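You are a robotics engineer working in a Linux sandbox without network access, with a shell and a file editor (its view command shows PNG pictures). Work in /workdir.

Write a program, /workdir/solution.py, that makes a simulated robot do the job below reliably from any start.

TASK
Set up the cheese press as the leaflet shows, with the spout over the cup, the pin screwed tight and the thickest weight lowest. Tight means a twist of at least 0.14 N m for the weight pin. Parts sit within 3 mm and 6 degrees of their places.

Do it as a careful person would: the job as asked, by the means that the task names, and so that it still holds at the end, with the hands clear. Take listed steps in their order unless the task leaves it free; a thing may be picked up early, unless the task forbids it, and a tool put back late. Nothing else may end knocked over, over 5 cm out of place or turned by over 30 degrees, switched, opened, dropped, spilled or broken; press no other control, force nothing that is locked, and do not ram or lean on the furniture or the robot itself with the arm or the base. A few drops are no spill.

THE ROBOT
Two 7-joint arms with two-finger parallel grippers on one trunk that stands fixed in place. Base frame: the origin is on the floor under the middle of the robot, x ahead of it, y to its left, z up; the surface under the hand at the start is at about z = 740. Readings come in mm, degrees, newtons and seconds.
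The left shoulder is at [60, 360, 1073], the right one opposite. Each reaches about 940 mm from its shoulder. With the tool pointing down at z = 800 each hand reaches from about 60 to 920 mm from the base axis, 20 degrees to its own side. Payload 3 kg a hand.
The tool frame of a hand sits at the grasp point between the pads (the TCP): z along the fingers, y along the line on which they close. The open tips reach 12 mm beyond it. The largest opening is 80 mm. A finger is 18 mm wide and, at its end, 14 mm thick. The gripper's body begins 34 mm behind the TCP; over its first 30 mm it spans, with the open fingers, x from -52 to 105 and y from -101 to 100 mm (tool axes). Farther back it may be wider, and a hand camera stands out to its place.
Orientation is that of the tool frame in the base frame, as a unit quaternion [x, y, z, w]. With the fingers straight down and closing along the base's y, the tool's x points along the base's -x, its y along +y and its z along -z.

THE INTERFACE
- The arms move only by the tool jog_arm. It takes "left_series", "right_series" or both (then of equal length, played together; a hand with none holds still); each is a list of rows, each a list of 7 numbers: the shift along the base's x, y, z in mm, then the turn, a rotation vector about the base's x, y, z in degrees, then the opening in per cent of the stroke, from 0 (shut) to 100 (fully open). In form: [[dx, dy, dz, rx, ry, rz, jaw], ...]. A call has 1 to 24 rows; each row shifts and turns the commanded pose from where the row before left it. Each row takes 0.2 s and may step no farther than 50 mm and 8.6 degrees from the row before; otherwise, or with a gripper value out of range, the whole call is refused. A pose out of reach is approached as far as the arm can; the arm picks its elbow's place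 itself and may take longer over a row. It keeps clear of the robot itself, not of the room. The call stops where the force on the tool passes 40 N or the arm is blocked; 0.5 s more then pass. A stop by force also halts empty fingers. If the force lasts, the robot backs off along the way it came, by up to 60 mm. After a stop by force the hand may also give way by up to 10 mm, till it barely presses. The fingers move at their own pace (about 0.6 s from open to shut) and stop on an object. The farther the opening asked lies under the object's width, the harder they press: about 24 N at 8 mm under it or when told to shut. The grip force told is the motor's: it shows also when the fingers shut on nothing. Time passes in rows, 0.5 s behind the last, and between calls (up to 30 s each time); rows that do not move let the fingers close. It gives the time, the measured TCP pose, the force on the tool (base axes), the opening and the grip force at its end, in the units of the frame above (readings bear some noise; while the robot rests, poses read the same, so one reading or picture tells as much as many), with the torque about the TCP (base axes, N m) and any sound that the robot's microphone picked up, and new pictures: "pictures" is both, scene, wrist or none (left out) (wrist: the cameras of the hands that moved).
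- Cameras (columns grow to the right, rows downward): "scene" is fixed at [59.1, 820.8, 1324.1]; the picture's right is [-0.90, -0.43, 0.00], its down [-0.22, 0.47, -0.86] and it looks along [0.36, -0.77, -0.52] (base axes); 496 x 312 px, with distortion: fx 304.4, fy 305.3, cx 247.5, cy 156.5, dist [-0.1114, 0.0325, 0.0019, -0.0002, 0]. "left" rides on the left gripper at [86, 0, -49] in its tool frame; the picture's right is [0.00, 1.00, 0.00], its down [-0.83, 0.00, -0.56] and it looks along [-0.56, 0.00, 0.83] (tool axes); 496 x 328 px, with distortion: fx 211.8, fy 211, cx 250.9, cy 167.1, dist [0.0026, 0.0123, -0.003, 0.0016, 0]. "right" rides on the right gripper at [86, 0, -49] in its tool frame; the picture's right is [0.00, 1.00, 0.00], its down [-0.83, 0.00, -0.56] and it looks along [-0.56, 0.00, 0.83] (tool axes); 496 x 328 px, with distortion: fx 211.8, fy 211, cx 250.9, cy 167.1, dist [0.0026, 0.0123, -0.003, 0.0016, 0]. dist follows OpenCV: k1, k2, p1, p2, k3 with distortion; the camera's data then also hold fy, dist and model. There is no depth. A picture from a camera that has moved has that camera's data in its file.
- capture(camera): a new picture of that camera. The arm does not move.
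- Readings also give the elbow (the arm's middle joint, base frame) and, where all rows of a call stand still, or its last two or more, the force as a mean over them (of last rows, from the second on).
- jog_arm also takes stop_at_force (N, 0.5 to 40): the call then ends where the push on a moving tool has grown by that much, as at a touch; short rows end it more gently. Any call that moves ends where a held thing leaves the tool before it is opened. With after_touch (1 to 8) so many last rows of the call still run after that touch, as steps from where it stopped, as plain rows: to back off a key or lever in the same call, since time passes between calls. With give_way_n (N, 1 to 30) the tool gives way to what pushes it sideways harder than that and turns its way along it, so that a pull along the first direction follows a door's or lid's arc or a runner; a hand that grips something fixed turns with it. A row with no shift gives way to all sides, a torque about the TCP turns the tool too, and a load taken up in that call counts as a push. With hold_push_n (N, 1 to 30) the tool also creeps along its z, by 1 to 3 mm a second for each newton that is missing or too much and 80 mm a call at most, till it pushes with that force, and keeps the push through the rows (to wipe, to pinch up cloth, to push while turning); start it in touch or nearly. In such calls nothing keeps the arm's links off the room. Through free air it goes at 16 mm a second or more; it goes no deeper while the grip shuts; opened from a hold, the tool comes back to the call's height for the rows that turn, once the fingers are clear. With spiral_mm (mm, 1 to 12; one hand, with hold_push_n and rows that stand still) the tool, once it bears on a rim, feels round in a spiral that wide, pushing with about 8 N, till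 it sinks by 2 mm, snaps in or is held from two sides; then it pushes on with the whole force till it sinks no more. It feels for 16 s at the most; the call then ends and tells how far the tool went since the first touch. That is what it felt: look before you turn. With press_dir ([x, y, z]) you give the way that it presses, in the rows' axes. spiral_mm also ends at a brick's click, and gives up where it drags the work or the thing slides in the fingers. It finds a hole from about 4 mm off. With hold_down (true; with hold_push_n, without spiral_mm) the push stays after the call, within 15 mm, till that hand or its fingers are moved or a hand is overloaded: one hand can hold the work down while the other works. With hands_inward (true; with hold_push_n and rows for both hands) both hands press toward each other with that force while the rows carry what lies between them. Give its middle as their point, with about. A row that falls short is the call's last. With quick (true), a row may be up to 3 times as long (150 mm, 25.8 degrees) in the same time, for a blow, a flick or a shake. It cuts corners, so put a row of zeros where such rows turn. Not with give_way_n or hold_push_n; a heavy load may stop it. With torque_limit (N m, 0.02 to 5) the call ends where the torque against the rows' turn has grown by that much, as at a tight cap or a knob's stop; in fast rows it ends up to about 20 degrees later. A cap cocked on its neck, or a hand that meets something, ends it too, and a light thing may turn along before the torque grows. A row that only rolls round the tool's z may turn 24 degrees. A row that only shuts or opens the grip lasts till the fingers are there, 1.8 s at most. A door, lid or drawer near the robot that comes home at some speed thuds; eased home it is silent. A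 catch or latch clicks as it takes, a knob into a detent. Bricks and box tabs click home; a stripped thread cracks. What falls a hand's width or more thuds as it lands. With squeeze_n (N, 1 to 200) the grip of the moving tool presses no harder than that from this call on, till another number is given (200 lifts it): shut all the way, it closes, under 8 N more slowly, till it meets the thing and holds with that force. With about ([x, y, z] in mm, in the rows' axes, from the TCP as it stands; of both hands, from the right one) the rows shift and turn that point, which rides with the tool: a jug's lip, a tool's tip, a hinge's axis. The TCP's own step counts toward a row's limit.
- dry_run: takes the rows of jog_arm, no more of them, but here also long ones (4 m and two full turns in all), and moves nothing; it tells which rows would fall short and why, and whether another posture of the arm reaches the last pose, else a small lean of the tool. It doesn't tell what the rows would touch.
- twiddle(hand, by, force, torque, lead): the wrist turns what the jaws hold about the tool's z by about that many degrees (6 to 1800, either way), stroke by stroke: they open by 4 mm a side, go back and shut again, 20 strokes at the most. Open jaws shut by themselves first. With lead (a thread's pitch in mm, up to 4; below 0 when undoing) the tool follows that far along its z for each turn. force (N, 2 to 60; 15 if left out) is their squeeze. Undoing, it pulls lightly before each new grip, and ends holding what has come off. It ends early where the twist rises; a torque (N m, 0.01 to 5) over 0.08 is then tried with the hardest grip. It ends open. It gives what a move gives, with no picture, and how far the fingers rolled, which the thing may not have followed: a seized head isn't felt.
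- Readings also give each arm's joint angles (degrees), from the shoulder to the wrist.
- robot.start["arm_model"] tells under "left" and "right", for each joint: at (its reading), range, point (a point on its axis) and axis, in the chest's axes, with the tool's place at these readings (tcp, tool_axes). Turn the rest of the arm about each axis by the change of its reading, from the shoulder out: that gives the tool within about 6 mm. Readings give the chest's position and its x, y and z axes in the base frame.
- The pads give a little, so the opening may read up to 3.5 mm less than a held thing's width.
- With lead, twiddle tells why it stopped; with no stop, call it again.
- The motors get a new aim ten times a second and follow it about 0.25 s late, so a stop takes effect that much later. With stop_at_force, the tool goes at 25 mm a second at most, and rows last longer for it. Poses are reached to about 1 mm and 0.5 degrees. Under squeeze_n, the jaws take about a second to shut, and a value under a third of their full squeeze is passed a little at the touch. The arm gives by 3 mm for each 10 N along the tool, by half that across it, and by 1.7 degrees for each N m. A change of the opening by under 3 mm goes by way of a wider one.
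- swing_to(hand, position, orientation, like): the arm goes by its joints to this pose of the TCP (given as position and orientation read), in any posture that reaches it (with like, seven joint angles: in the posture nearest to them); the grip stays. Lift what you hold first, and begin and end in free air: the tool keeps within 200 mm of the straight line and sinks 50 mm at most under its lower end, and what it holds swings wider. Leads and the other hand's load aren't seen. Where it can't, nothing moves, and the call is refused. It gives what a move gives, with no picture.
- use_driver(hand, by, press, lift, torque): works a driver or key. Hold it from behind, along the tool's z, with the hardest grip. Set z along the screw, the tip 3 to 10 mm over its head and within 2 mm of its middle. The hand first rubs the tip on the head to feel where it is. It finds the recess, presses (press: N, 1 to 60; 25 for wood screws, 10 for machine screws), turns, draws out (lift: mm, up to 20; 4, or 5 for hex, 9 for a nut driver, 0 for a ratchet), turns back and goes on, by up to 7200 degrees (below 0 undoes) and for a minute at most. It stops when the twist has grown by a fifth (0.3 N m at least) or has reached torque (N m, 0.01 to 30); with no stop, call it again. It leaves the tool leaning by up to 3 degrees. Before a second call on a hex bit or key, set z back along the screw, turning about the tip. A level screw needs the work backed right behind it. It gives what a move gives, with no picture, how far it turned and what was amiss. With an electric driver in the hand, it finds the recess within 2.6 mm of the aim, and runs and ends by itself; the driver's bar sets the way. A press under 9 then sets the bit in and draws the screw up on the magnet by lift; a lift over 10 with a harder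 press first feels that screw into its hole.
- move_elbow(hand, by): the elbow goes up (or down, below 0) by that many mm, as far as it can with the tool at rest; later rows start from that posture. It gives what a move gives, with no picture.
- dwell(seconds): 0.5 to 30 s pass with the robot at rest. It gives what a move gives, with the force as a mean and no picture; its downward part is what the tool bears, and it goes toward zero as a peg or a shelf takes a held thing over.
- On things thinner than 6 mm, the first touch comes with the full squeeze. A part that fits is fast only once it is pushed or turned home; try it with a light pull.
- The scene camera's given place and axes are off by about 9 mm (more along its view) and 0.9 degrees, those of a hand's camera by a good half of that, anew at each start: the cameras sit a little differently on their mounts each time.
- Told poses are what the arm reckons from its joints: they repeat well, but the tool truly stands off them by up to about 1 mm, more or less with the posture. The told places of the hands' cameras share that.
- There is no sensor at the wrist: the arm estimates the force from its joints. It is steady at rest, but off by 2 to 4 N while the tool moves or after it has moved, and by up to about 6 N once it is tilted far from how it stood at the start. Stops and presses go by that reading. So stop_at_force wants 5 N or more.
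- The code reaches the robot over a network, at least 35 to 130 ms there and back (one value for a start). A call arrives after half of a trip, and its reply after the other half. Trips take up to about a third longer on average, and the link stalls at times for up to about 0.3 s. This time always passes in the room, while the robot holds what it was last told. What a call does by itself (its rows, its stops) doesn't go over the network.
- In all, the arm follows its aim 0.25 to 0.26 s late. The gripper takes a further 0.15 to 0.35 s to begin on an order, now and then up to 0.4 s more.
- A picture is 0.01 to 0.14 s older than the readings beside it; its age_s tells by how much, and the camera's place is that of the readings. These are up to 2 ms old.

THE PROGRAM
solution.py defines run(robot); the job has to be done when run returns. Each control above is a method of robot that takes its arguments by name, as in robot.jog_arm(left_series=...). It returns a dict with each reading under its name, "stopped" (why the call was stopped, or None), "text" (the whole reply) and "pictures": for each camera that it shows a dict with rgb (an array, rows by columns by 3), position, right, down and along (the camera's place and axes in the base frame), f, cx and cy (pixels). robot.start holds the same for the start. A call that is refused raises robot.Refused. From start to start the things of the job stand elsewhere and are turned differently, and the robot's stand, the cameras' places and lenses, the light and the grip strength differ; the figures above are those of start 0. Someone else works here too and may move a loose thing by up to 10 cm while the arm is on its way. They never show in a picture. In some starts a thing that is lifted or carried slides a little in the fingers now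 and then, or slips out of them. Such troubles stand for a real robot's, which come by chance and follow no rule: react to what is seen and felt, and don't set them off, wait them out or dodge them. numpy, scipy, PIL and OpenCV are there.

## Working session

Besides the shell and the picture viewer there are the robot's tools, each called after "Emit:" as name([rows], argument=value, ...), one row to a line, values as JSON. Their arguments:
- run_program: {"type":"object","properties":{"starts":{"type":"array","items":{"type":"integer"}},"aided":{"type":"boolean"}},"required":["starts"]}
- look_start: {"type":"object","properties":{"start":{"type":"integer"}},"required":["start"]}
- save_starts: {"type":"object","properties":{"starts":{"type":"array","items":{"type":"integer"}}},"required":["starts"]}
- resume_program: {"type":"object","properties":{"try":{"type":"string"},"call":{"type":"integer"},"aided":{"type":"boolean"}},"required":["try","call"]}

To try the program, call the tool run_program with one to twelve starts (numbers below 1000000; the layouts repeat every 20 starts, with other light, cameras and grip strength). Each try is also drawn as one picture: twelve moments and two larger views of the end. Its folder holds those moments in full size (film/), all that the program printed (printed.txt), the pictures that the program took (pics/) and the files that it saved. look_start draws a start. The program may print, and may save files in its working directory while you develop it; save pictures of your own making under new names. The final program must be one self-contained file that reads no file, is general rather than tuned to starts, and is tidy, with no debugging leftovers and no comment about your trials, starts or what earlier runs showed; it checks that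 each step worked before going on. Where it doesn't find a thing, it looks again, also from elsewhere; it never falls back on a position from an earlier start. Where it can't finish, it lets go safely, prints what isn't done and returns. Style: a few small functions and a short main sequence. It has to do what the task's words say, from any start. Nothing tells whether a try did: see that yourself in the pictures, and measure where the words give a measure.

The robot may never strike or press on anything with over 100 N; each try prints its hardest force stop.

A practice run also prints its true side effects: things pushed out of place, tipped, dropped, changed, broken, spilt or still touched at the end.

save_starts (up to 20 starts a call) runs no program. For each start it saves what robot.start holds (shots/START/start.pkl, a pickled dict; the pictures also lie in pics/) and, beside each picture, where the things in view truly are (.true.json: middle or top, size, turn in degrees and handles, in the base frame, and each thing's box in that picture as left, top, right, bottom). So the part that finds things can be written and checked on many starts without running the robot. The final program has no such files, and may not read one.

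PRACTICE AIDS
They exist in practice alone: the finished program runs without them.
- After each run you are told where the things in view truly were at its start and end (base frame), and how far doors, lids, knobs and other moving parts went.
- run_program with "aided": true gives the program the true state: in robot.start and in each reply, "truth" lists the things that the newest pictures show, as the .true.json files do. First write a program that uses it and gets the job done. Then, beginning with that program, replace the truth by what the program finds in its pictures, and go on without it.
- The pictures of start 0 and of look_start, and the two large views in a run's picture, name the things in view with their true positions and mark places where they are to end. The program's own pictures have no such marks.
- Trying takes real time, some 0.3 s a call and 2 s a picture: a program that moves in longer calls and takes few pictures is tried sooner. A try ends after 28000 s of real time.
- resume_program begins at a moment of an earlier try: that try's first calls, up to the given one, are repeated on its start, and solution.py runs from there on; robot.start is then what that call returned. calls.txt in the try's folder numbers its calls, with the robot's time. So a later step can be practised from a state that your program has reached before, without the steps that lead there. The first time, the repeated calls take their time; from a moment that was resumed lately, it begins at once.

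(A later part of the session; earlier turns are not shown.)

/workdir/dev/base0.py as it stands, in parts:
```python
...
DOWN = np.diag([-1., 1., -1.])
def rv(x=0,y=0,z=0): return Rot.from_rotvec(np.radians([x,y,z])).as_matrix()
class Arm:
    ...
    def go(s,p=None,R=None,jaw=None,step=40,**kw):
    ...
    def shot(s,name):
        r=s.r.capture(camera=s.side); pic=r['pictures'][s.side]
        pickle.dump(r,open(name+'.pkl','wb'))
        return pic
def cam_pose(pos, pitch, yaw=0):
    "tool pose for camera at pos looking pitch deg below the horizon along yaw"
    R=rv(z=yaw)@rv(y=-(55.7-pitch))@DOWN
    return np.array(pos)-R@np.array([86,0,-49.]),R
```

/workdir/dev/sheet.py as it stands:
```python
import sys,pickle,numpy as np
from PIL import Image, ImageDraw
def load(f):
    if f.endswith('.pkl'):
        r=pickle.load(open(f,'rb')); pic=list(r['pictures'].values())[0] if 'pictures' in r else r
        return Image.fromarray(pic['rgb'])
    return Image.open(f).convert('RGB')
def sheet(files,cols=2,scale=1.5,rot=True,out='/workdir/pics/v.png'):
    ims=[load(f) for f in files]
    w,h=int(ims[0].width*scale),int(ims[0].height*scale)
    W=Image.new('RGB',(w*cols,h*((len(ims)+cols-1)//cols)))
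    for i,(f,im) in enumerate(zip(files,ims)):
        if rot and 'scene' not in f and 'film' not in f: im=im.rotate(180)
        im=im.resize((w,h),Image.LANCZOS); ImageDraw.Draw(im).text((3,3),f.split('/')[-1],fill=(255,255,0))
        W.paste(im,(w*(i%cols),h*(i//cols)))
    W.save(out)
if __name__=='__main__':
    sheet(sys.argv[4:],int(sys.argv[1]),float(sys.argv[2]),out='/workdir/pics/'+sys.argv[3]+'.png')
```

View /workdir/pics/v1.png

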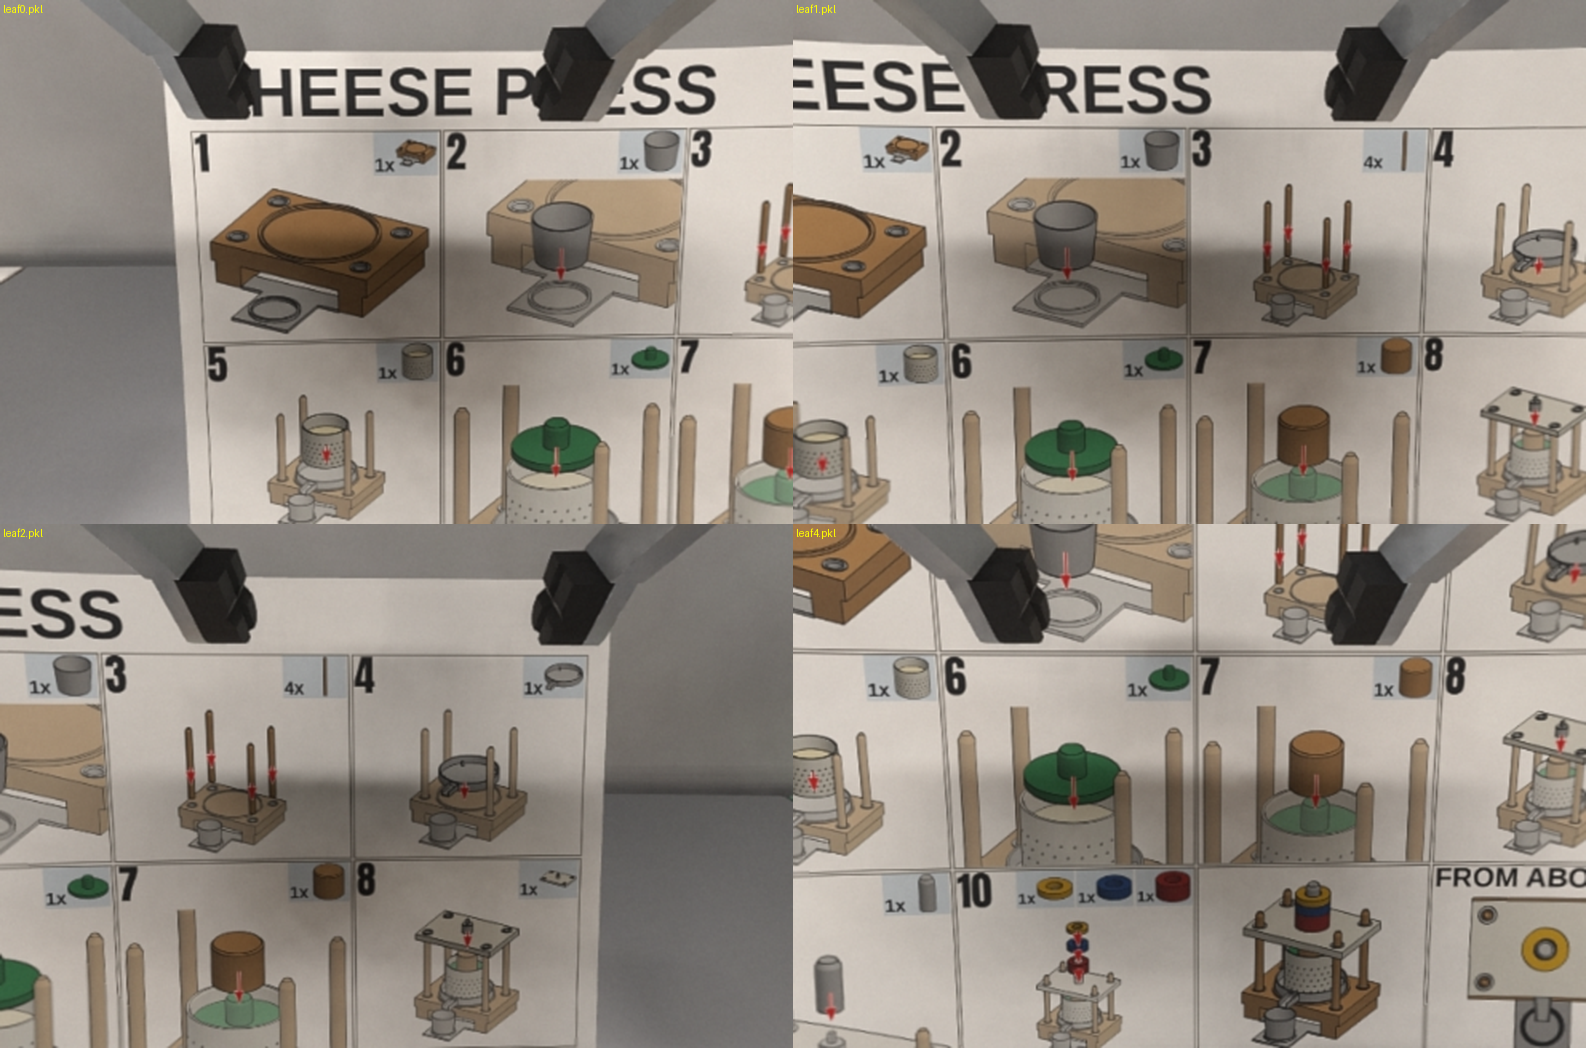

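```bash
cd /workdir/runs/005_start4; python3 - <<'E'
import sys; sys.path.insert(0,'/workdir/dev')
import pickle,numpy as np,cv2
from scipy.spatial.transform import Rotation as Rot
from PIL import Image
# rectify each picture onto the vertical plane through the tool axis, facing the camera
tiles=[]
for i in [0,3,5,1]:
    r=pickle.load(open(f'h{i}.pkl','rb')); pic=r['pictures']['left']
    p=np.array(r['right_position']); 
    s=2.0
    u,v=np.meshgrid(np.arange(-140,140,1/s),np.arange(260,-40,-1/s))
    P=np.stack([p[0]-u,np.full_like(u,p[1]),p[2]+v],-1)-pic['position']
    x=P@np.array(pic['right'])/(P@np.array(pic['along'])); y=P@np.array(pic['down'])/(P@np.array(pic['along']))
    im=cv2.remap(pic['rgb'],(x*pic['f']+pic['cx']).astype('f4'),(y*pic['fy']+pic['cy']).astype('f4'),cv2.INTER_CUBIC)
    for g in range(-100,101,50): cv2.line(im,(int((g+140)*s),0),(int((g+140)*s),600),(255,255,0),1)
    for g in range(0,251,50): cv2.line(im,(0,int((260-g)*s)),(600,int((260-g)*s)),(255,255,0),1)
    tiles.append(im)
Image.fromarray(np.vstack([np.hstack(tiles[:2]),np.hstack(tiles[2:])])).save('/workdir/pics/v1.png')
E
```

```text
Traceback (most recent call last):
  File "<stdin>", line 9, in <module>
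KeyError: 'right_position'
```

View /workdir/pics/v1.png

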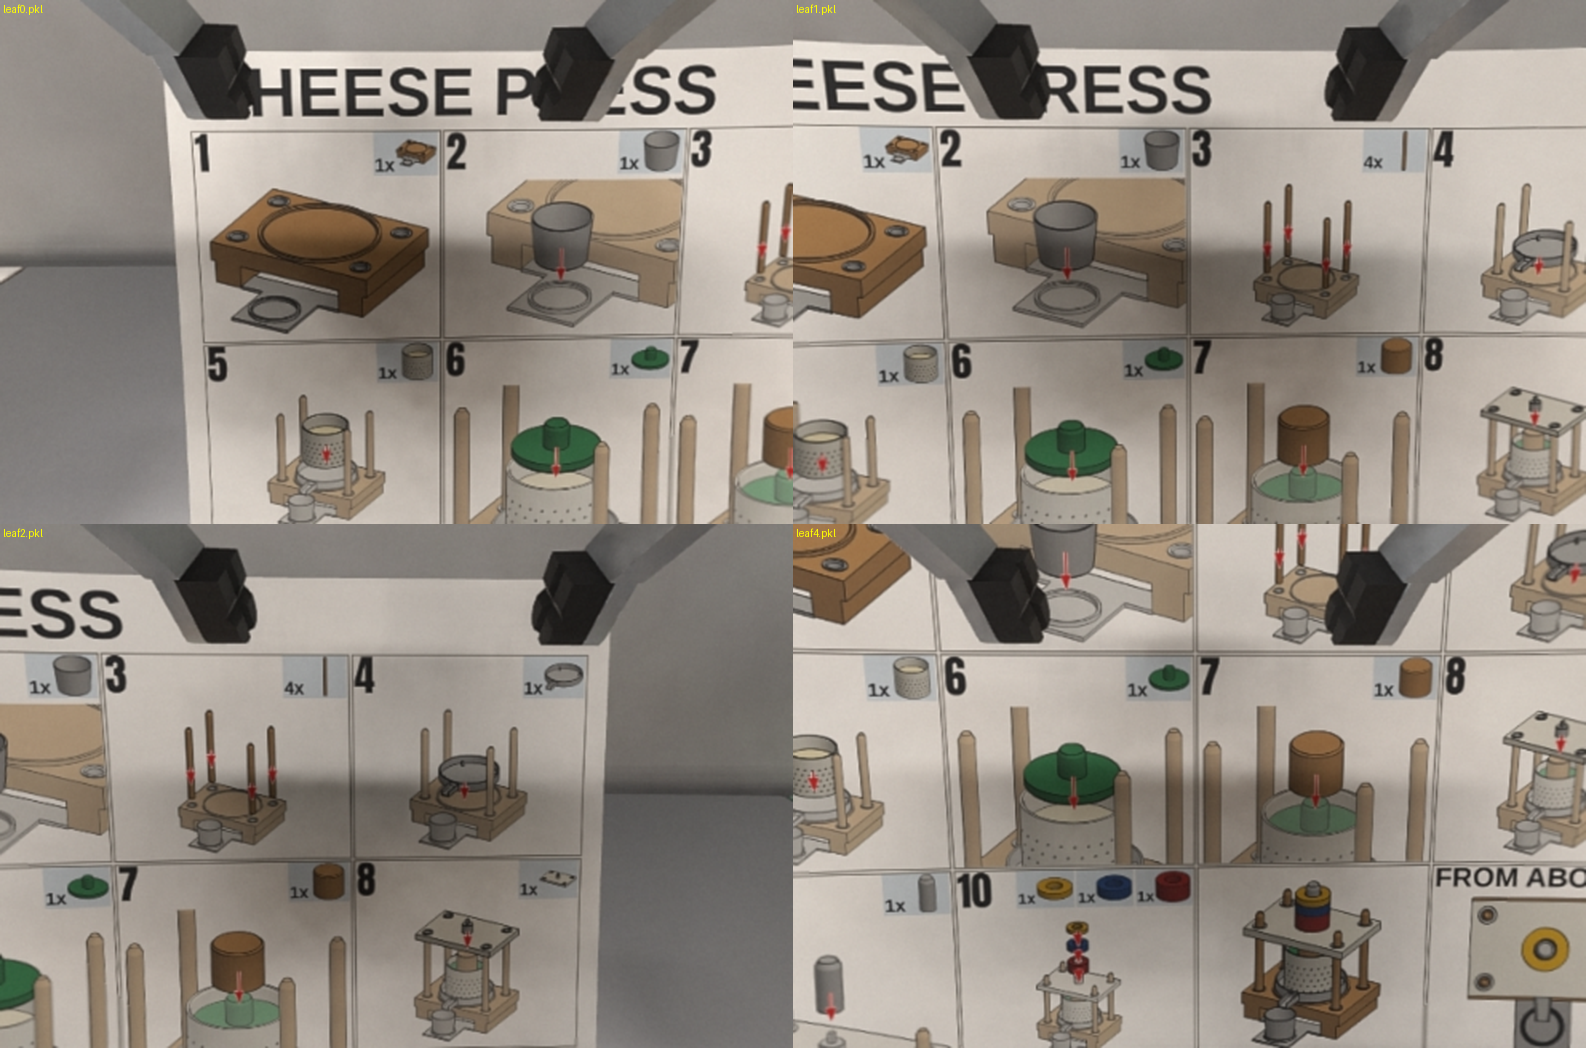

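```bash
cd /workdir/runs/005_start4; python3 - <<'E'
import sys; sys.path.insert(0,'/workdir/dev')
import pickle,numpy as np,cv2
from scipy.spatial.transform import Rotation as Rot
from PIL import Image
tiles=[]
for i in [0,3,5,1]:
    r=pickle.load(open(f'h{i}.pkl','rb')); pic=r['pictures']['left']
    if i==0: print(r.keys(), r['text'])
    p=np.array([520,-230,1000.]); 
    s=2.0
    u,v=np.meshgrid(np.arange(-140,140,1/s),np.arange(260,-40,-1/s))
    P=np.stack([p[0]-u,np.full_like(u,p[1]),p[2]+v],-1)-pic['position']
    x=P@np.array(pic['right'])/(P@np.array(pic['along'])); y=P@np.array(pic['down'])/(P@np.array(pic['along']))
    im=cv2.remap(pic['rgb'],(x*pic['f']+pic['cx']).astype('f4'),(y*pic['fy']+pic['cy']).astype('f4'),cv2.INTER_CUBIC)
    for g in range(-100,101,50): cv2.line(im,(int((g+140)*s),0),(int((g+140)*s),600),(255,255,0),1)
    for g in range(0,251,50): cv2.line(im,(0,int((260-g)*s)),(600,int((260-g)*s)),(255,255,0),1)
    tiles.append(im)
Image.fromarray(np.vstack([np.hstack(tiles[:2]),np.hstack(tiles[2:])])).save('/workdir/pics/v2.png')
E
```

```text
dict_keys(['stopped', 'text', 'taken', 'truth', 'pictures']) taken
```

View /workdir/pics/v2.png

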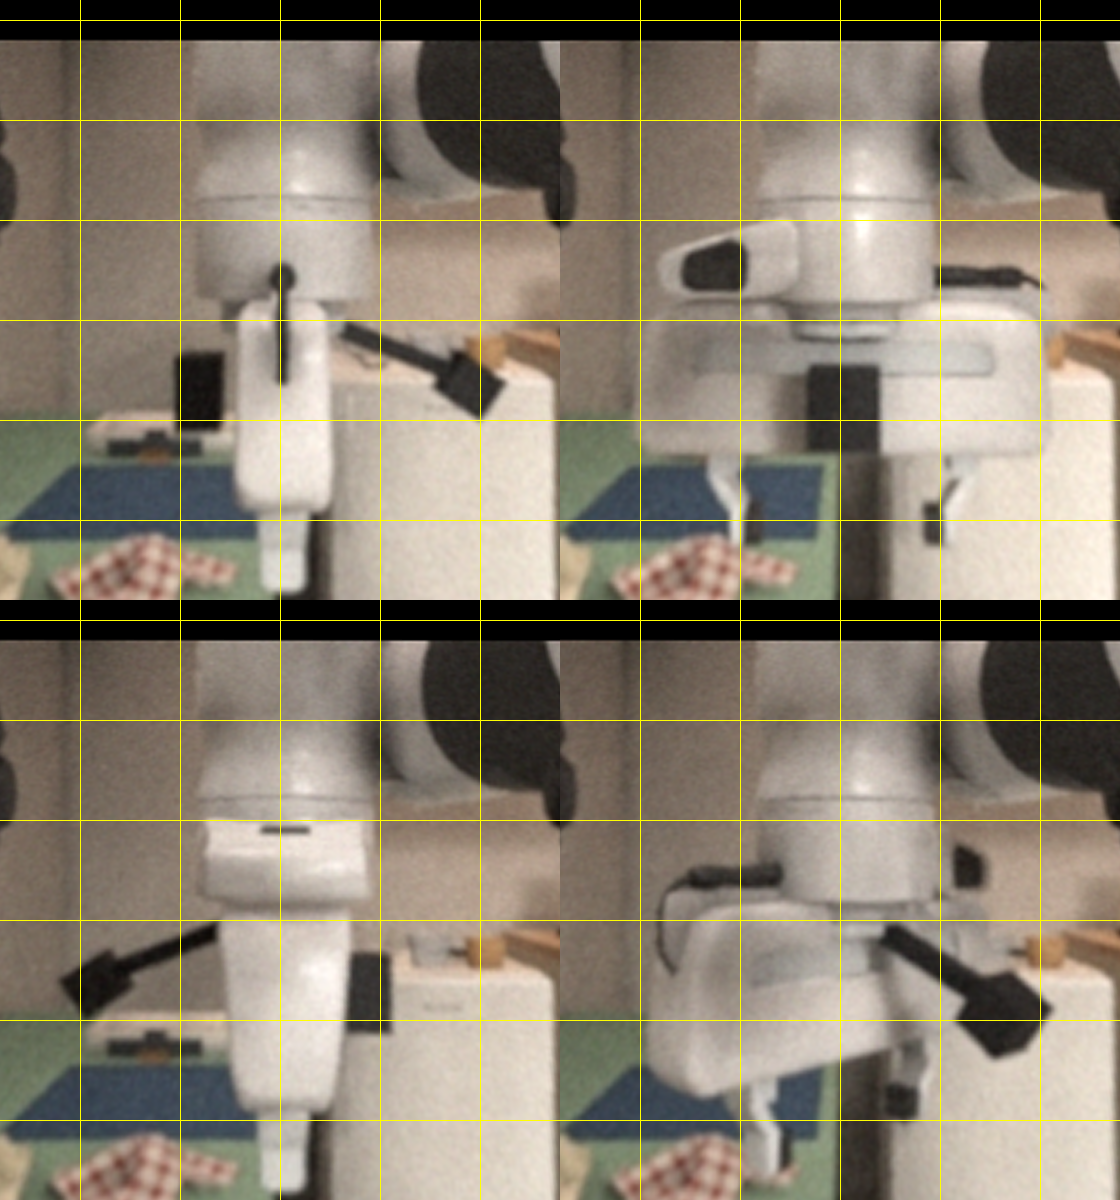

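```bash
cd /workdir; cat > dev/meas.py <<'E'
import numpy as np,cv2,pickle
from scipy.spatial.transform import Rotation as Rot
from scipy.optimize import least_squares
from scipy.ndimage import map_coordinates
from PIL import Image
class V:
    def __init__(s,f):
        r=pickle.load(open(f,'rb')); s.pic=p=list(r['pictures'].values())[0]
        s.R0=Rot.from_matrix(np.array([p['right'],p['down'],p['along']]).T).as_matrix(); s.p0=np.array(p['position'],float)
        s.im=p['rgb'].astype('f4'); s.set(np.zeros(6))
    def set(s,c):
        s.p=s.p0+s.R0@c[:3]; s.R=s.R0@Rot.from_rotvec(np.radians(c[3:6])).as_matrix(); s.fs=1+(c[6] if len(c)>6 else 0)
    def proj(s,P):
        q=(P-s.p)@s.R; x=q[...,0]/q[...,2]; y=q[...,1]/q[...,2]; k1,k2,p1,p2,_=s.pic['dist']; r2=x*x+y*y; k=1+k1*r2+k2*r2*r2
        return np.stack([(x*k+2*p1*x*y+p2*(r2+2*x*x))*s.pic['f']*s.fs+s.pic['cx'],(y*k+p1*(r2+2*y*y)+2*p2*x*y)*s.pic['fy']*s.fs+s.pic['cy']],-1)
    def ray(s,u,v):
        p=s.pic; x,y=cv2.undistortPoints(np.array([[[u,v]]],float),np.array([[p['f'],0,p['cx']],[0,p['fy'],p['cy']],[0,0,1]]),np.array(p['dist']))[0,0]
        return s.R@np.array([x,y,1])
    def hit(s,u,v,z):
        d=s.ray(u,v); return s.p+d*(z-s.p[2])/d[2]
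    def ortho(s,c,ex,ey,w,h,sc):
        u,v=np.meshgrid(np.arange(-w,w,1/sc),np.arange(-h,h,1/sc))
        uv=s.proj(np.array(c)+u[...,None]*np.array(ex)+v[...,None]*np.array(ey)).astype('f4')
        return cv2.remap(s.pic['rgb'],uv[...,0],uv[...,1],cv2.INTER_CUBIC)
def circ(c,r,n=48,a0=0,a1=360):
    a=np.radians(np.linspace(a0,a1,n,endpoint=False)); return np.array(c)+r*np.stack([np.cos(a),np.sin(a),0*a],1), np.stack([-np.sin(a),np.cos(a),0*a],1)
def seg(a,b,n=20):
    a=np.array(a,float);b=np.array(b,float);t=(np.arange(n)+.5)[:,None]/n; return a+t*(b-a), np.tile((b-a)/np.linalg.norm(b-a),(n,1))
def cat(l): return np.vstack([a for a,b in l]),np.vstack([b for a,b in l])
def find(v,P,T,rng):
    u=v.proj(P); t=v.proj(P+.1*T)-u; t/=np.linalg.norm(t,axis=1,keepdims=True); n=t[:,::-1]*[1,-1]
    o=np.arange(-rng-.5,rng+.51,.25); S=u[:,None]+o[None,:,None]*n[:,None]
    pr=np.stack([sum(map_coordinates(v.im[...,c],[S[...,1]+k*t[:,None,1],S[...,0]+k*t[:,None,0]],order=3,mode='nearest') for k in(-1,0,1))/3 for c in range(3)],-1)
    g=np.linalg.norm(pr[:,4:]-pr[:,:-4],axis=2); o=o[2:-2]
    i=np.argmax(g*np.exp(-(o/rng)**2*.7),1).clip(1,len(o)-2); k=np.arange(len(i)); a,b,c=g[k,i-1],g[k,i],g[k,i+1]
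    off=o[i]+.25*np.clip((a-c)/(2*(a-2*b+c)-1e-9),-1,1)
    ok=(b>6)&(u[:,0]>3)&(u[:,0]<492)&(u[:,1]>3)&(u[:,1]<324)&(b>=a)&(b>=c)
    return u+off[:,None]*n,n,ok
def fit(views,model,x0,rngs=(8,5,3,2,1.5,1.5),prior=None):
    "model(x,i)->P,T ; may set the views"
    x=np.array(x0,float)
    for rng in rngs:
        obs=[find(v,*model(x,i),rng) for i,v in enumerate(views)]
        def res(x):
            out=[]
            for i,(v,(u,n,ok)) in enumerate(zip(views,obs)):
                P=model(x,i)[0]; out.append((((v.proj(P)-u)*n).sum(1))[ok])
            if prior is not None: out.append((x-x0)/prior*.3)
            return np.concatenate(out)
        r=least_squares(res,x,loss='cauchy',f_scale=max(.25,rng/6)); x=r.x
    print('n',len(r.fun),'mad',np.median(abs(r.fun)).round(3)); return x
def draw(views,model,x,out,sc=2,cols=2):
    T=[]
    for i,v in enumerate(views):
        im=cv2.resize(v.pic['rgb'],None,fx=sc,fy=sc,interpolation=cv2.INTER_CUBIC); P=model(x,i)[0]
        for u in v.proj(P): 
            if abs(u).max()<2000: cv2.circle(im,tuple(((u+.5)*sc-.5).round().astype(int)),1,(0,255,255),-1)
        T.append(im[::-1,::-1])
    while len(T)%cols: T.append(T[0]*0)
    Image.fromarray(np.vstack([np.hstack(T[i:i+cols]) for i in range(0,len(T),cols)])).save(out)
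E
cat > dev/m1.py <<'E'
from meas import *
np.set_printoptions(precision=2,suppress=True,linewidth=200)
vs=[V(f'/workdir/runs/004_start17/base{i}.pkl') for i in range(4)]
def model(x,i):
    vs[i].set(x[:6]); cx,cy,z,yaw,hu,hv,ro,w,d0,d1=x[6:16]
    R=Rot.from_euler('z',yaw,degrees=True).as_matrix()
    l=[circ([a*hv,b*hu,0],ro,24) for a in(-1,1) for b in(-1,1)]
    l+=[seg([-d0,-w,0],[d1,-w,0]),seg([-d0,w,0],[d1,w,0]),seg([d1,-w,0],[d1,w,0]),seg([-d0,-w,0],[-d0,w,0])]
    P,T=cat(l); return P@R.T+[cx,cy,z],T@R.T
x0=np.r_[np.zeros(6),498.5,-82,790,0,75,45,11.5,95,67,67]
pr=np.r_[5,5,5,.5,.5,.5,.5,.5,.01,.5,.3,.3,1,.01,1,1]
x=fit(vs,model,x0,(10,8,6,4,3,2,1.5,1.5),pr); print(x); np.save('/tmp/calR.npy',x[:6])
draw(vs,model,x,'/workdir/pics/v1.png',1.5)
E
cd dev; python3 m1.py
```

```text
n 219 mad 0.166
[  0.96 -11.17  -7.03  -2.56  -0.29  -0.63 500.8  -81.98 790.     0.88  79.42  48.83   8.82 100.49  72.61  72.21]
```

View /workdir/pics/v1.png

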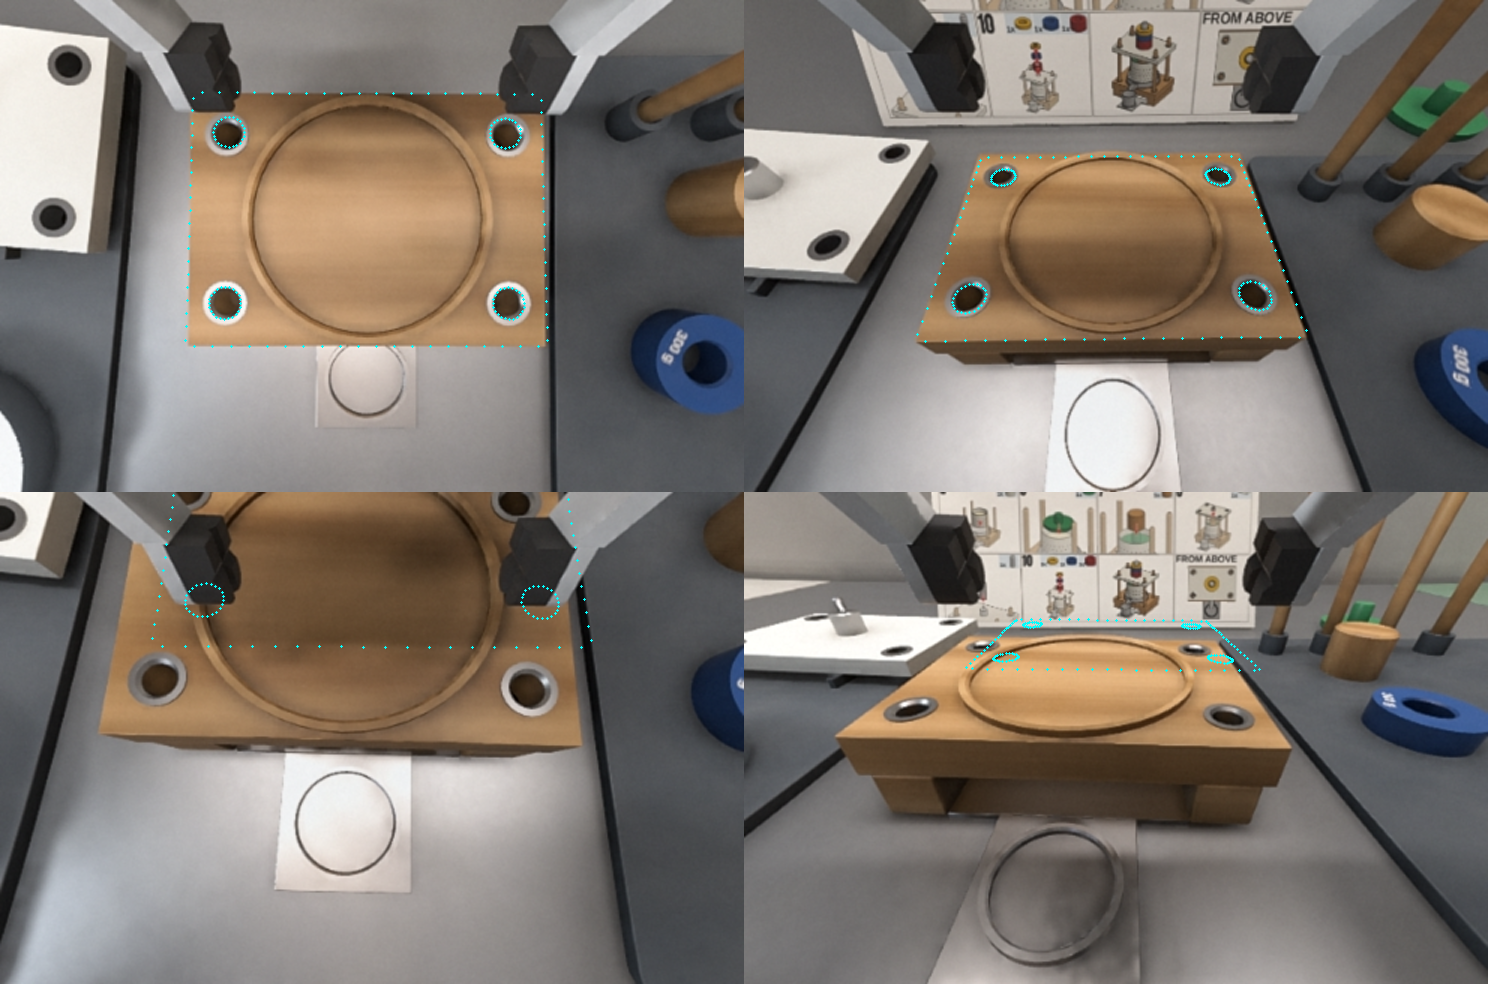

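```bash
cd /workdir; cat dev/base0.py > solution.py; cat >> solution.py <<'E'
def look(A,name,target,dist,pitch,yaw=0):
    d=rv(z=yaw)@np.array([np.cos(np.radians(pitch)),0,-np.sin(np.radians(pitch))])
    p,R=cam_pose(np.array(target)-dist*d,pitch,yaw)
    A.go(p,R); A.go(); A.shot(name); print(name,p.round(),A.p.round(),A.last[A.side+'_joint angles'])
def run(robot):
    L=Arm(robot,'left'); A=Arm(robot,'right')
    L.go([400,450,1100]); A.go([450,-150,1080])
    c=[603,-82,790]
    for i,(d,p,y) in enumerate([(300,90,0),(230,90,0),(230,90,45),(230,70,80),(230,90,130),(260,100,170),(260,90,90),(230,55,40),(230,45,0),(260,70,-40),(260,90,-80),(260,80,-20)]):
        look(A,f'Rb{i}',c,d,p,y)
    look(A,'Rt0',[500,-82,745],150,80,0); look(A,'Rt1',[500,-82,745],170,50,0)
    A.go([450,-200,1050],DOWN)
    for n,t in [('fol',[557,-267,765]),('pin',[499,-350,777]),('thin',[437,-372,754]),('thick',[411,-462,763]),('push',[497,-568,760]),('cup',[585,-557,765])]:
        for i,(d,p,y) in enumerate([(150,90,0),(160,45,0)]): look(A,f'R{n}{i}',t,d,p,y)
        A.go(A.p+[0,0,100],DOWN)
    A.go([450,-350,1000],DOWN); look(A,'Rpost0',[667,-335,900],170,30); look(A,'Rpost1',[667,-335,900],150,70)
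    A.go([400,-450,1100],DOWN)
    L.go([450,150,1080])
    for i,(d,p,y) in enumerate([(230,90,0),(230,90,45),(260,90,90),(260,100,130),(260,70,30),(230,45,0),(260,70,-40),(260,90,-80),(230,60,-80)]):
        look(L,f'Lb{i}',c,d,p,y)
    L.go([450,150,1050],DOWN)
    for n,t in [('tray',[450,127,758]),('mould',[529,324,800]),('plate',[673,154,780])]:
        for i,(d,p,y) in enumerate([(170,90,0),(180,45,0),(180,50,-60),(180,70,50)]): look(L,f'L{n}{i}',t,d,p,y)
        L.go(L.p+[0,0,100],DOWN)
E
```

```text
(no output)
```

Emit:
run_program(starts=[13], aided=true)

```text
start 13: the program ran to its end; ended at 178 s after 163 calls; force stops 1, the hardest at 40 N; side effects: none; picture: runs/006_start13/film.png
truly, at the start (base frame, mm): press base middle [568.0, -82.0, 767.0], turned -90.0 degrees; guide post middle [667.0, -252.0, 834.0], turned -90.0 degrees; guide post middle [667.0, -307.0, 834.0], turned -90.0 degrees; guide post middle [667.0, -362.0, 834.0], turned -90.0 degrees; guide post middle [667.0, -417.0, 834.0], turned -90.0 degrees; drip tray middle [450.0, 127.0, 758.0], turned 49.0 degrees; filled cheese mould middle [529.0, 324.0, 788.0], turned 117.0 degrees; mould follower middle [557.0, -267.0, 765.0], turned -90.0 degrees; pusher block middle [497.0, -568.0, 760.0], turned 141.0 degrees; press plate middle [673.0, 154.0, 780.0], turned -91.0 degrees; thick weight middle [411.0, -462.0, 763.0], turned 47.0 degrees; medium weight middle [592.0, -445.0, 757.0], turned -84.0 degrees; thin weight middle [437.0, -372.0, 754.0], turned -90.0 degrees; whey cup middle [585.0, -557.0, 765.0], turned 155.0 degrees; weight pin middle [499.0, -350.0, 777.0], turned 53.0 degrees; parts board middle [542.0, 208.0, 748.0], turned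 -90.0 degrees
truly, at the end (base frame, mm): press base middle [568.0, -82.0, 767.0], turned -90.0 degrees; guide post middle [668.0, -252.0, 834.0], turned -89.0 degrees; guide post middle [673.0, -308.0, 834.0], turned -90.0 degrees; guide post middle [668.0, -362.0, 834.0], turned -90.0 degrees; guide post middle [668.0, -417.0, 834.0], turned -90.0 degrees; drip tray middle [450.0, 127.0, 758.0], turned 49.0 degrees; filled cheese mould middle [529.0, 324.0, 788.0], turned 117.0 degrees; mould follower middle [558.0, -267.0, 765.0], turned -90.0 degrees; pusher block middle [497.0, -568.0, 760.0], turned 141.0 degrees; press plate middle [673.0, 154.0, 780.0], turned -91.0 degrees; thick weight middle [412.0, -462.0, 763.0], turned 47.0 degrees; medium weight middle [593.0, -445.0, 757.0], turned -84.0 degrees; thin weight middle [438.0, -372.0, 754.0], turned -90.0 degrees; whey cup middle [585.0, -557.0, 765.0], turned 154.0 degrees; weight pin middle [500.0, -350.0, 777.0], turned 53.0 degrees; parts board middle [542.0, 208.0, 748.0], turned -90.0 degrees
, -0.9, -8.0]
Rthick0 [ 454. -462.  824.] [ 455. -462.  824.] [0.5, 21.4, -12.0, 129.9, -3.0, 62.9, -9.9]
Rthick1 [ 391. -462.  844.] [ 392. -462.  844.] [5.7, -2.6, -16.5, 169.9, 30.8, 2.4, -41.7]
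Rpush0 [ 540. -568.  821.] [ 541. -568.  820.] [-11.1, 36.0, -9.3, 104.8, -6.2, 72.3, -17.0]
Rpush1 [ 477. -568.  841.] [ 477. -568.  841.] [-27.1, 11.2, 2.5, 149.0, 21.0, 10.8, -44.9]
Rcup0 [ 628. -557.  826.] [ 629. -557.  826.] [-14.0, 47.9, -2.7, 81.4, -7.4, 83.9, -13.5]
Rcup1 [ 565. -557.  846.] [ 565. -557.  846.] [-26.9, 18.9, 5.5, 135.4, 7.4, 16.0, -29.0]
Rpost0 [ 619. -335.  978.] [ 619. -334.  978.] [-14.8, 2.4, 16.8, 141.1, -6.5, 10.8, 7.7]
Rpost1 [ 687. -335.  972.] [ 687. -336.  972.] [-11.0, 28.6, 15.7, 92.1, -6.6, 74.8, 6.8]
Lb0 [646. -82. 931.] [628. -59. 945.] [27.2, 68.0, 14.2, 28.4, 4.6, 109.7, 35.8]
Lb1 [634. -51. 931.] [634. -51. 931.] [17.8, 43.8, 13.7, 77.5, 25.0, 71.7, 63.5]
Lb2 [603. -39. 961.] [603. -39. 961.] [21.1, 23.2, 12.2, 109.8, 43.1, 36.6, 89.0]
Lb3 [556. -26. 951.] [556. -28. 951.] [22.8, 20.1, 23.0, 116.5, 113.1, -2.0, 57.3]
Lb4 [588. -91. 966.] [589. -90. 966.] [28.2, 35.3, 11.8, 83.5, 7.1, 67.2, 65.3]
Lb5 [534. -82. 920.] [534. -83. 921.] [36.3, 24.4, 8.3, 110.6, -17.2, 38.8, 56.2]
Lb6 [589. -71. 966.] [590. -71. 966.] [27.1, 40.0, 17.1, 74.8, -10.6, 80.8, 4.9]
Lb7 [ 611. -125.  961.] [ 601. -100.  963.] [40.1, 67.5, 13.2, 25.4, -21.3, 111.5, -17.6]
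Lb8 [597. -50. 934.] [597. -50. 934.] [24.4, 33.0, 16.3, 92.8, -13.5, 59.3, -34.1]
Ltray0 [493. 127. 839.] [494. 127. 838.] [15.4, 29.1, 8.7, 113.6, 9.6, 69.7, 17.6]
Ltray1 [416. 127. 853.] [417. 127. 854.] [29.5, 4.4, 1.0, 155.7, -27.0, 12.2, 56.8]
Ltray2 [437. 149. 856.] [437. 149. 856.] [13.1, 4.9, 15.9, 153.7, 5.5, 16.6, -36.3]
Ltray3 [456. 134. 858.] [457. 135. 859.] [18.3, 9.3, 8.7, 142.9, 23.4, 33.4, 56.5]
Lmould0 [572. 324. 881.] [572. 323. 881.] [5.5, 28.9, -2.3, 105.3, 3.0, 80.3, 1.8]
Lmould1 [495. 324. 895.] [496. 324. 895.] [7.1, -2.2, -2.7, 156.1, -5.0, 15.6, 9.1]
Lmould2 [516. 346. 898.] [516. 346. 898.] [7.1, 1.4, -5.9, 147.5, 11.1, 28.7, -68.4]
Lmould3 [535. 331. 900.] [536. 332. 900.] [10.0, 8.4, -9.5, 134.5, 16.5, 47.9, 37.9]
Lplate0 [716. 154. 861.] [712. 157. 864.] [14.9, 73.1, -1.6, 29.5, 9.9, 110.1, 14.7]
Lplate1 [639. 154. 875.] [640. 154. 875.] [32.6, 24.4, -12.5, 120.8, 3.1, 25.5, 19.1]
Lplate2 [660. 176. 878.] [660. 176. 877.] [11.3, 26.5, 5.3, 113.8, 2.9, 35.4, -46.3]
Lplate3 [679. 161. 880.] [679. 161. 880.] [24.1, 34.3, -10.6, 98.0, 23.1, 56.4, 50.7]
```

```bash
cd /workdir; head -60 runs/006_start13/printed.txt | cut -c1-200; python3 dev/sheet.py 4 0.8 v1 runs/006_start13/Rb?.pkl runs/006_start13/Rb1?.pkl
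```

```text
Rb0 [ 646.  -82. 1001.] [ 646.  -82. 1001.] [13.1, 47.8, 14.1, 56.6, 4.2, 107.6, 26.0]
Rb1 [646. -82. 931.] [647. -82. 931.] [13.2, 50.6, 13.4, 61.9, 3.5, 100.0, 24.2]
Rb2 [634. -51. 931.] [633. -51. 932.] [23.1, 53.3, 14.5, 56.6, -17.6, 105.3, -9.2]
Rb3 [602. -89. 937.] [602. -90. 937.] [9.7, 25.1, 22.0, 104.9, -22.5, 63.4, -37.1]
Rb4 [575. -49. 931.] [575. -48. 930.] [18.1, 22.4, 22.7, 113.6, -52.6, 58.6, -56.8]
Rb5 [532. -69. 951.] [532. -69. 951.] [14.5, 6.4, 20.2, 135.7, -85.4, 31.5, -61.6]
Rb6 [603. -39. 961.] [603. -39. 961.] [23.5, 35.3, 19.5, 85.8, -35.9, 87.3, -37.8]
Rb7 [ 568. -111.  930.] [ 568. -111.  930.] [5.0, 14.4, 21.5, 123.6, -8.1, 42.6, -8.2]
Rb8 [534. -82. 920.] [534. -82. 921.] [15.3, 10.2, 15.3, 133.4, -17.1, 28.2, 44.4]
Rb9 [589. -71. 966.] [589. -70. 965.] [11.3, 19.6, 15.3, 108.5, 9.4, 58.6, 60.8]
Rb10 [ 611. -125.  961.] [ 611. -126.  961.] [1.7, 16.7, 14.6, 117.1, 40.4, 50.8, 68.4]
Rb11 [615. -86. 966.] [616. -86. 966.] [7.8, 29.9, 16.5, 92.1, 8.6, 77.0, 40.6]
Rt0 [532. -82. 813.] [532. -82. 813.] [9.5, 35.3, 19.0, 109.3, 0.2, 59.0, 27.2]
Rt1 [481. -82. 835.] [482. -82. 834.] [21.7, 17.2, 10.3, 138.9, -18.8, 20.1, 48.6]
STOP time: 47.6
left_position: [400.2, 449.4, 1100.3]
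left_orientation: [0.001, 1.0, -0.001, 0.0]
left_force: [0.5, -0.1, -0.6]
left_torque: [0.06, 0.16, 0.12]
left_finger_gap: 79.9
left_grasp_force: 0.0
left_joint angles: [3.1, -38.2, -15.6, 148.7, -10.1, 68.8, -5.6]
left_elbow: [-71.9, 389.0, 1369.9]
right_position: [592.5, -261.1, 845.2]
right_orientation: [0.0, 0.964, 0.001, -0.267]
right_force: [-4.8, -0.4, 4.8]
right_torque: [-0.19, -0.9, -0.19]
right_finger_gap: 79.9
right_grasp_force: 0.0
right_joint angles: [6.3, 34.3, 2.9, 102.0, 3.4, 74.4, 7.3]
right_elbow: [304.0, -329.0, 1288.1]
right joints allow a turn about the tool's z of: [120.0, -250.0]
chest position: [-0.3, 0.1, 1073.0]
chest axes: [[1.0, 0.0, 0.0001], [0.0, 1.0, -0.0001], [-0.0001, 0.0001, 1.0]]
stops so far: 1, the hardest at 40 N
stopped in row 7 (right hand): the force on the tool passed its limit at 40 N (the readings are from after the stop); the commanded pose is now the measured one
Rfol0 [ 600. -267.  826.] [ 592. -261.  846.] [6.3, 34.2, 2.9, 102.0, 3.4, 74.6, 7.3]
Rfol1 [ 537. -267.  846.] [ 538. -267.  846.] [12.6, 12.5, -2.2, 146.4, -7.6, 10.9, 18.1]
Rpin0 [ 542. -350.  838.] [ 542. -350.  839.] [3.9, 28.8, -3.0, 113.1, 1.9, 72.6, -0.7]
Rpin1 [ 479. -350.  858.] [ 480. -350.  858.] [5.1, 2.8, -3.7, 159.0, -0.1, 7.8, 1.9]
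Rthin0 [ 480. -372.  815.] [ 481. -372.  815.] [3.4, 23.9, -4.8, 126.5, 1.3, 64.0, -2.1]
Rthin1 [ 417. -372.  835.] [ 418. -372.  835.] [3.0, 1.0, -2.8, 169.3, 8.1, -0.9, -8.0]
Rthick0 [ 454. -462.  824.] [ 455. -462.  824.] [0.5, 21.4, -12.0, 129.9, -3.0, 62.9, -9.9]
Rthick1 [ 391. -462.  844.] [ 392. -462.  844.] [5.7, -2.6, -16.5, 169.9, 30.8, 2.4, -41.7]
Rpush0 [ 540. -568.  821.] [ 541. -568.  820.] [-11.1, 36.0, -9.3, 104.8, -6.2, 72.3, -17.0]
Rpush1 [ 477. -568.  841.] [ 477. -568.  841.] [-27.1, 11.2, 2.5, 149.0, 21.0, 10.8, -44.9]
Rcup0 [ 628. -557.  826.] [ 629. -557.  826.] [-14.0, 47.9, -2.7, 81.4, -7.4, 83.9, -13.5]
Rcup1 [ 565. -557.  846.] [ 565. -557.  846.] [-26.9, 18.9, 5.5, 135.4, 7.4, 16.0, -29.0]
Rpost0 [ 619. -335.  978.] [ 619. -334.  978.] [-14.8, 2.4, 16.8, 141.1, -6.5, 10.8, 7.7]
Rpost1 [ 687. -335.  972.] [ 687. -336.  972.] [-11.0, 28.6, 15.7, 92.1, -6.6, 74.8, 6.8]
Lb0 [646. -82. 931.] [628. -59. 945.] [27.2, 68.0, 14.2, 28.4, 4.6, 109.7, 35.8]
Lb1 [634. -51. 931.] [634. -51. 931.] [17.8, 43.8, 13.7, 77.5, 25.0, 71.7, 63.5]
Lb2 [603. -39. 961.] [603. -39. 961.] [21.1, 23.2, 12.2, 109.8, 43.1, 36.6, 89.0]
Lb3 [556. -26. 951.] [556. -28. 951.] [22.8, 20.1, 23.0, 116.5, 113.1, -2.0, 57.3]
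Lb4 [588. -91. 966.] [589. -90. 966.] [28.2, 35.3, 11.8, 83.5, 7.1, 67.2, 65.3]
Lb5 [534. -82. 920.] [534. -83. 921.] [36.3, 24.4, 8.3, 110.6, -17.2, 38.8, 56.2]
Lb6 [589. -71. 966.] [590. -71. 966.] [27.1, 40.0, 17.1, 74.8, -10.6, 80.8, 4.9]
Lb7 [ 611. -125.  961.] [ 601. -100.  963.] [40.1, 67.5, 13.2, 25.4, -21.3, 111.5, -17.6]
Lb8 [597. -50. 934.] [597. -50. 934.] [24.4, 33.0, 16.3, 92.8, -13.5, 59.3, -34.1]
Ltray0 [493. 127. 839.] [494. 127. 838.] [15.4, 29.1, 8.7, 113.6, 9.6, 69.7, 17.6]
```

View /workdir/pics/v1.png

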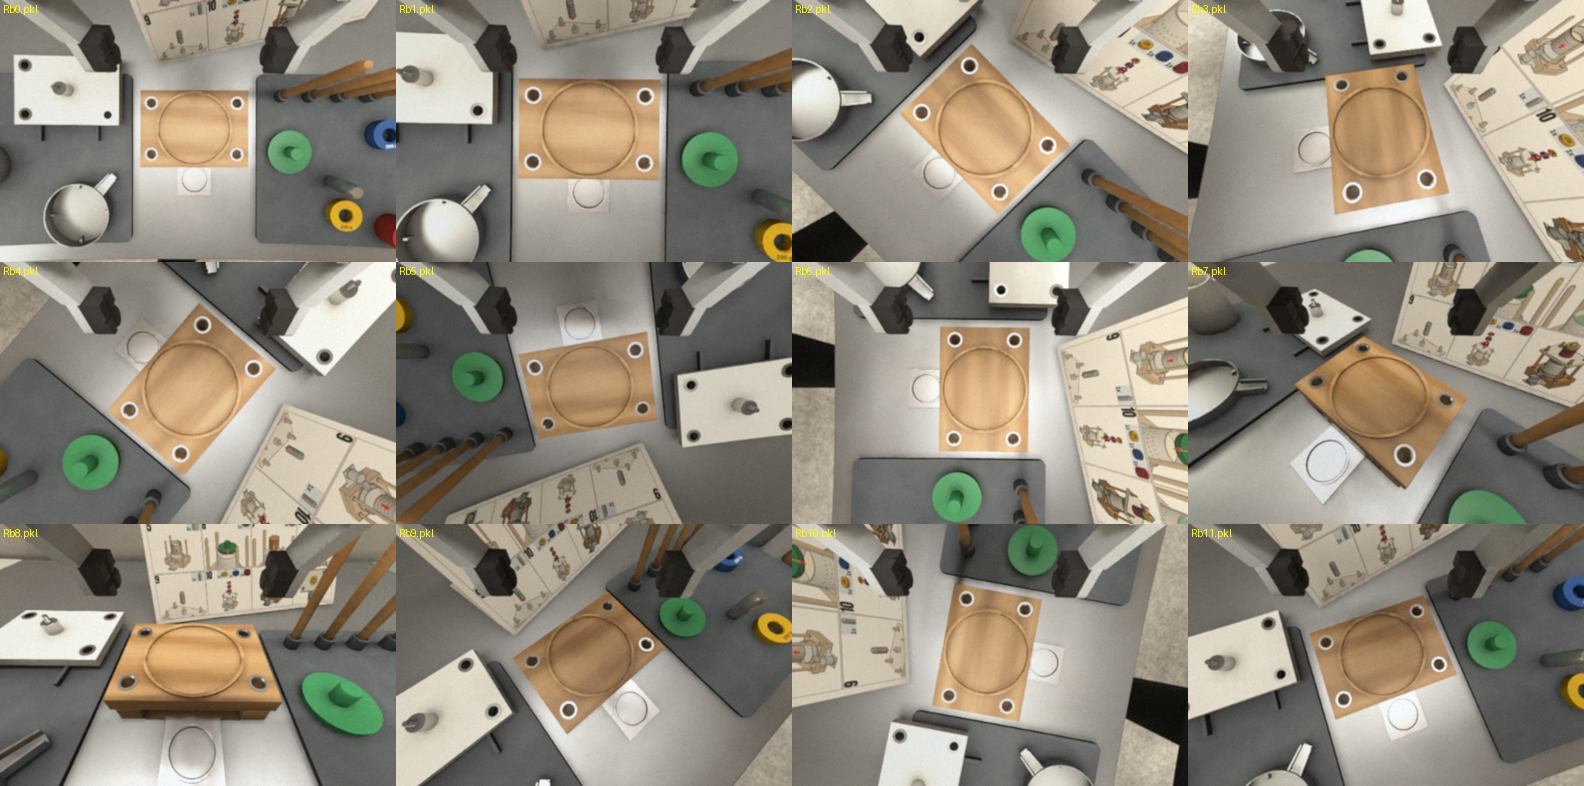

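```bash
cd /workdir/dev; python3 - <<'E'
s=open('meas.py').read()
a=s.index('def fit'); b=s.index('def draw')
s=s[:a]+'''def fit(views,model,x0,rngs=(8,5,3,2,1.5,1.5),prior=None):
    x=np.array(x0,float); x0=x.copy(); prior=np.full(len(x),50.) if prior is None else np.array(prior,float)
    for rng in rngs:
        obs=[find(v,*model(x,i),rng) for i,v in enumerate(views)]
        def res(x):
            out=[]
            for i,(v,(u,n,ok)) in enumerate(zip(views,obs)):
                P=model(x,i)[0]; out.append((((v.proj(P)-u)*n).sum(1))[ok])
            return np.concatenate(out)
        r=res(x); J=np.stack([(res(x+1e-3*e)-r)/1e-3 for e in np.eye(len(x))],1); d=np.zeros(len(x))
        for sc in (rng,rng/2,rng/3,rng/4,rng/5,rng/5):
            w=1/(1+((r+J@d)/sc)**2)**2
            d=-np.linalg.solve(J.T@(w[:,None]*J)+np.diag(1/prior**2),J.T@(w*r)+(x-x0)/prior**2)
        x=x+d
    r=res(x); print('n',len(r),'mad',np.median(abs(r)).round(3)); return x
'''+s[b:]
open('meas.py','w').write(s)
E
cat > m1.py <<'E'
from meas import *
np.set_printoptions(precision=2,suppress=True,linewidth=200)
for side,n in (('R',12),('L',9)):
    vs=[V(f'/workdir/runs/006_start13/{side}b{i}.pkl') for i in range(n)]
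    def model(x,i):
        vs[i].set(x[:7]); cx,cy,z,yaw,hu,hv,ro,w,d0,zh=x[7:17]
        R=Rot.from_euler('z',yaw,degrees=True).as_matrix(); d1=d0
        l=[circ([a*hv,b*hu,zh],ro,24) for a in(-1,1) for b in(-1,1)]
        l+=[seg([-d0,-w,0],[d1,-w,0]),seg([-d0,w,0],[d1,w,0]),seg([d1,-w,0],[d1,w,0]),seg([-d0,-w,0],[-d0,w,0])]
        P,T=cat(l); return P@R.T+[cx,cy,z],T@R.T
    x0=np.r_[np.zeros(7),603.5,-82,790,0,75,45,11.5,95,67,0]
    pr=np.r_[5,5,5,.5,.5,.5,1e-5,3,3,3,.5,1e-3,1e-3,1e-3,1e-3,1e-3,1e-3]
    x=fit(vs,model,x0,(10,8,6,4,3,2),pr); print(x)
    pr[11:]=1; pr[:3]=10; pr[3:6]=2
    x=fit(vs,model,x,(2,1.5,1.5),pr); print(x); np.save(f'/tmp/cal{side}.npy',x[:6])
    pr[6]=.01
    y=fit(vs,model,x,(2,1.5,1.5),pr); print(y,y[6]*1000)
    for i in range(n):
        pr2=np.full(17,1e-4); pr2[7:11]=5
        model1=lambda x,k: model(x,i)
        y=fit([vs[i]],model1,x,(2,1.5),pr2); print('   ',y[7:11]-x[7:11])
E
python3 m1.py | grep -v '^n 1[0-9][0-9] '
```

```text
n 1364 mad 0.215
[ -3.75   1.92   3.72   0.44   0.26  -0.23   0.   601.74 -82.1  789.59  -0.25  75.    45.    11.5   95.    67.     0.  ]
n 1464 mad 0.104
[ -3.8    3.14   4.16   0.7    0.29  -0.4    0.   601.74 -82.05 788.98  -0.1   74.87  44.9   11.64  94.45  67.57   0.72]
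n 1439 mad 0.092
[ -3.94   3.16   4.77   0.71   0.32  -0.41  -0.   601.75 -82.05 788.66  -0.09  74.75  44.84  11.62  94.42  67.59   1.08] -1.0867451915745945
    [ 0.19 -0.04 -0.09  0.02]
    [-0.12  0.07 -0.14 -0.02]
    [ 0.16 -0.07  0.07 -0.03]
    [-0.05  0.01  0.18  0.01]
    [-0.31 -0.08 -0.02 -0.02]
    [-0.04  0.02 -0.07 -0.01]
    [ 0.1  -0.05  0.02 -0.01]
n 88 mad 0.168
    [-0.38 -0.01  0.21  0.1 ]
n 87 mad 0.147
    [-0.52  0.08  0.34  0.09]
    [-0.05 -0.01  0.48  0.03]
    [ 0.05  0.24 -0.23  0.01]
    [-0.03 -0.06 -0.04  0.01]
n 1158 mad 0.198
[  0.03  -2.01   1.55   0.29  -0.3   -0.23   0.   603.03 -82.37 791.68   0.11  75.    45.    11.5   95.    67.    -0.  ]
n 1226 mad 0.117
[ -0.2   -1.97   1.     0.3   -0.24  -0.36   0.   603.   -82.23 791.26   0.23  75.05  45.04  11.59  94.88  67.76   0.63]
n 1264 mad 0.116
[ -0.26  -1.94   0.33   0.31  -0.22  -0.39   0.   602.99 -82.25 790.91   0.27  75.13  45.09  11.6   95.08  67.97   0.96] 1.8410401546572441
    [-0.    0.08  0.08 -0.02]
    [ 0.01 -0.04 -0.05  0.  ]
    [0.16 0.06 0.1  0.04]
    [-0.09 -0.22 -0.17  0.01]
    [-0.07  0.07  0.09  0.  ]
    [-0.33  0.18  0.31  0.2 ]
    [-0.27  0.11  0.33  0.01]
    [-0.2  -0.23 -0.32 -0.02]
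    [ 0.15 -0.05 -0.16  0.04]
```

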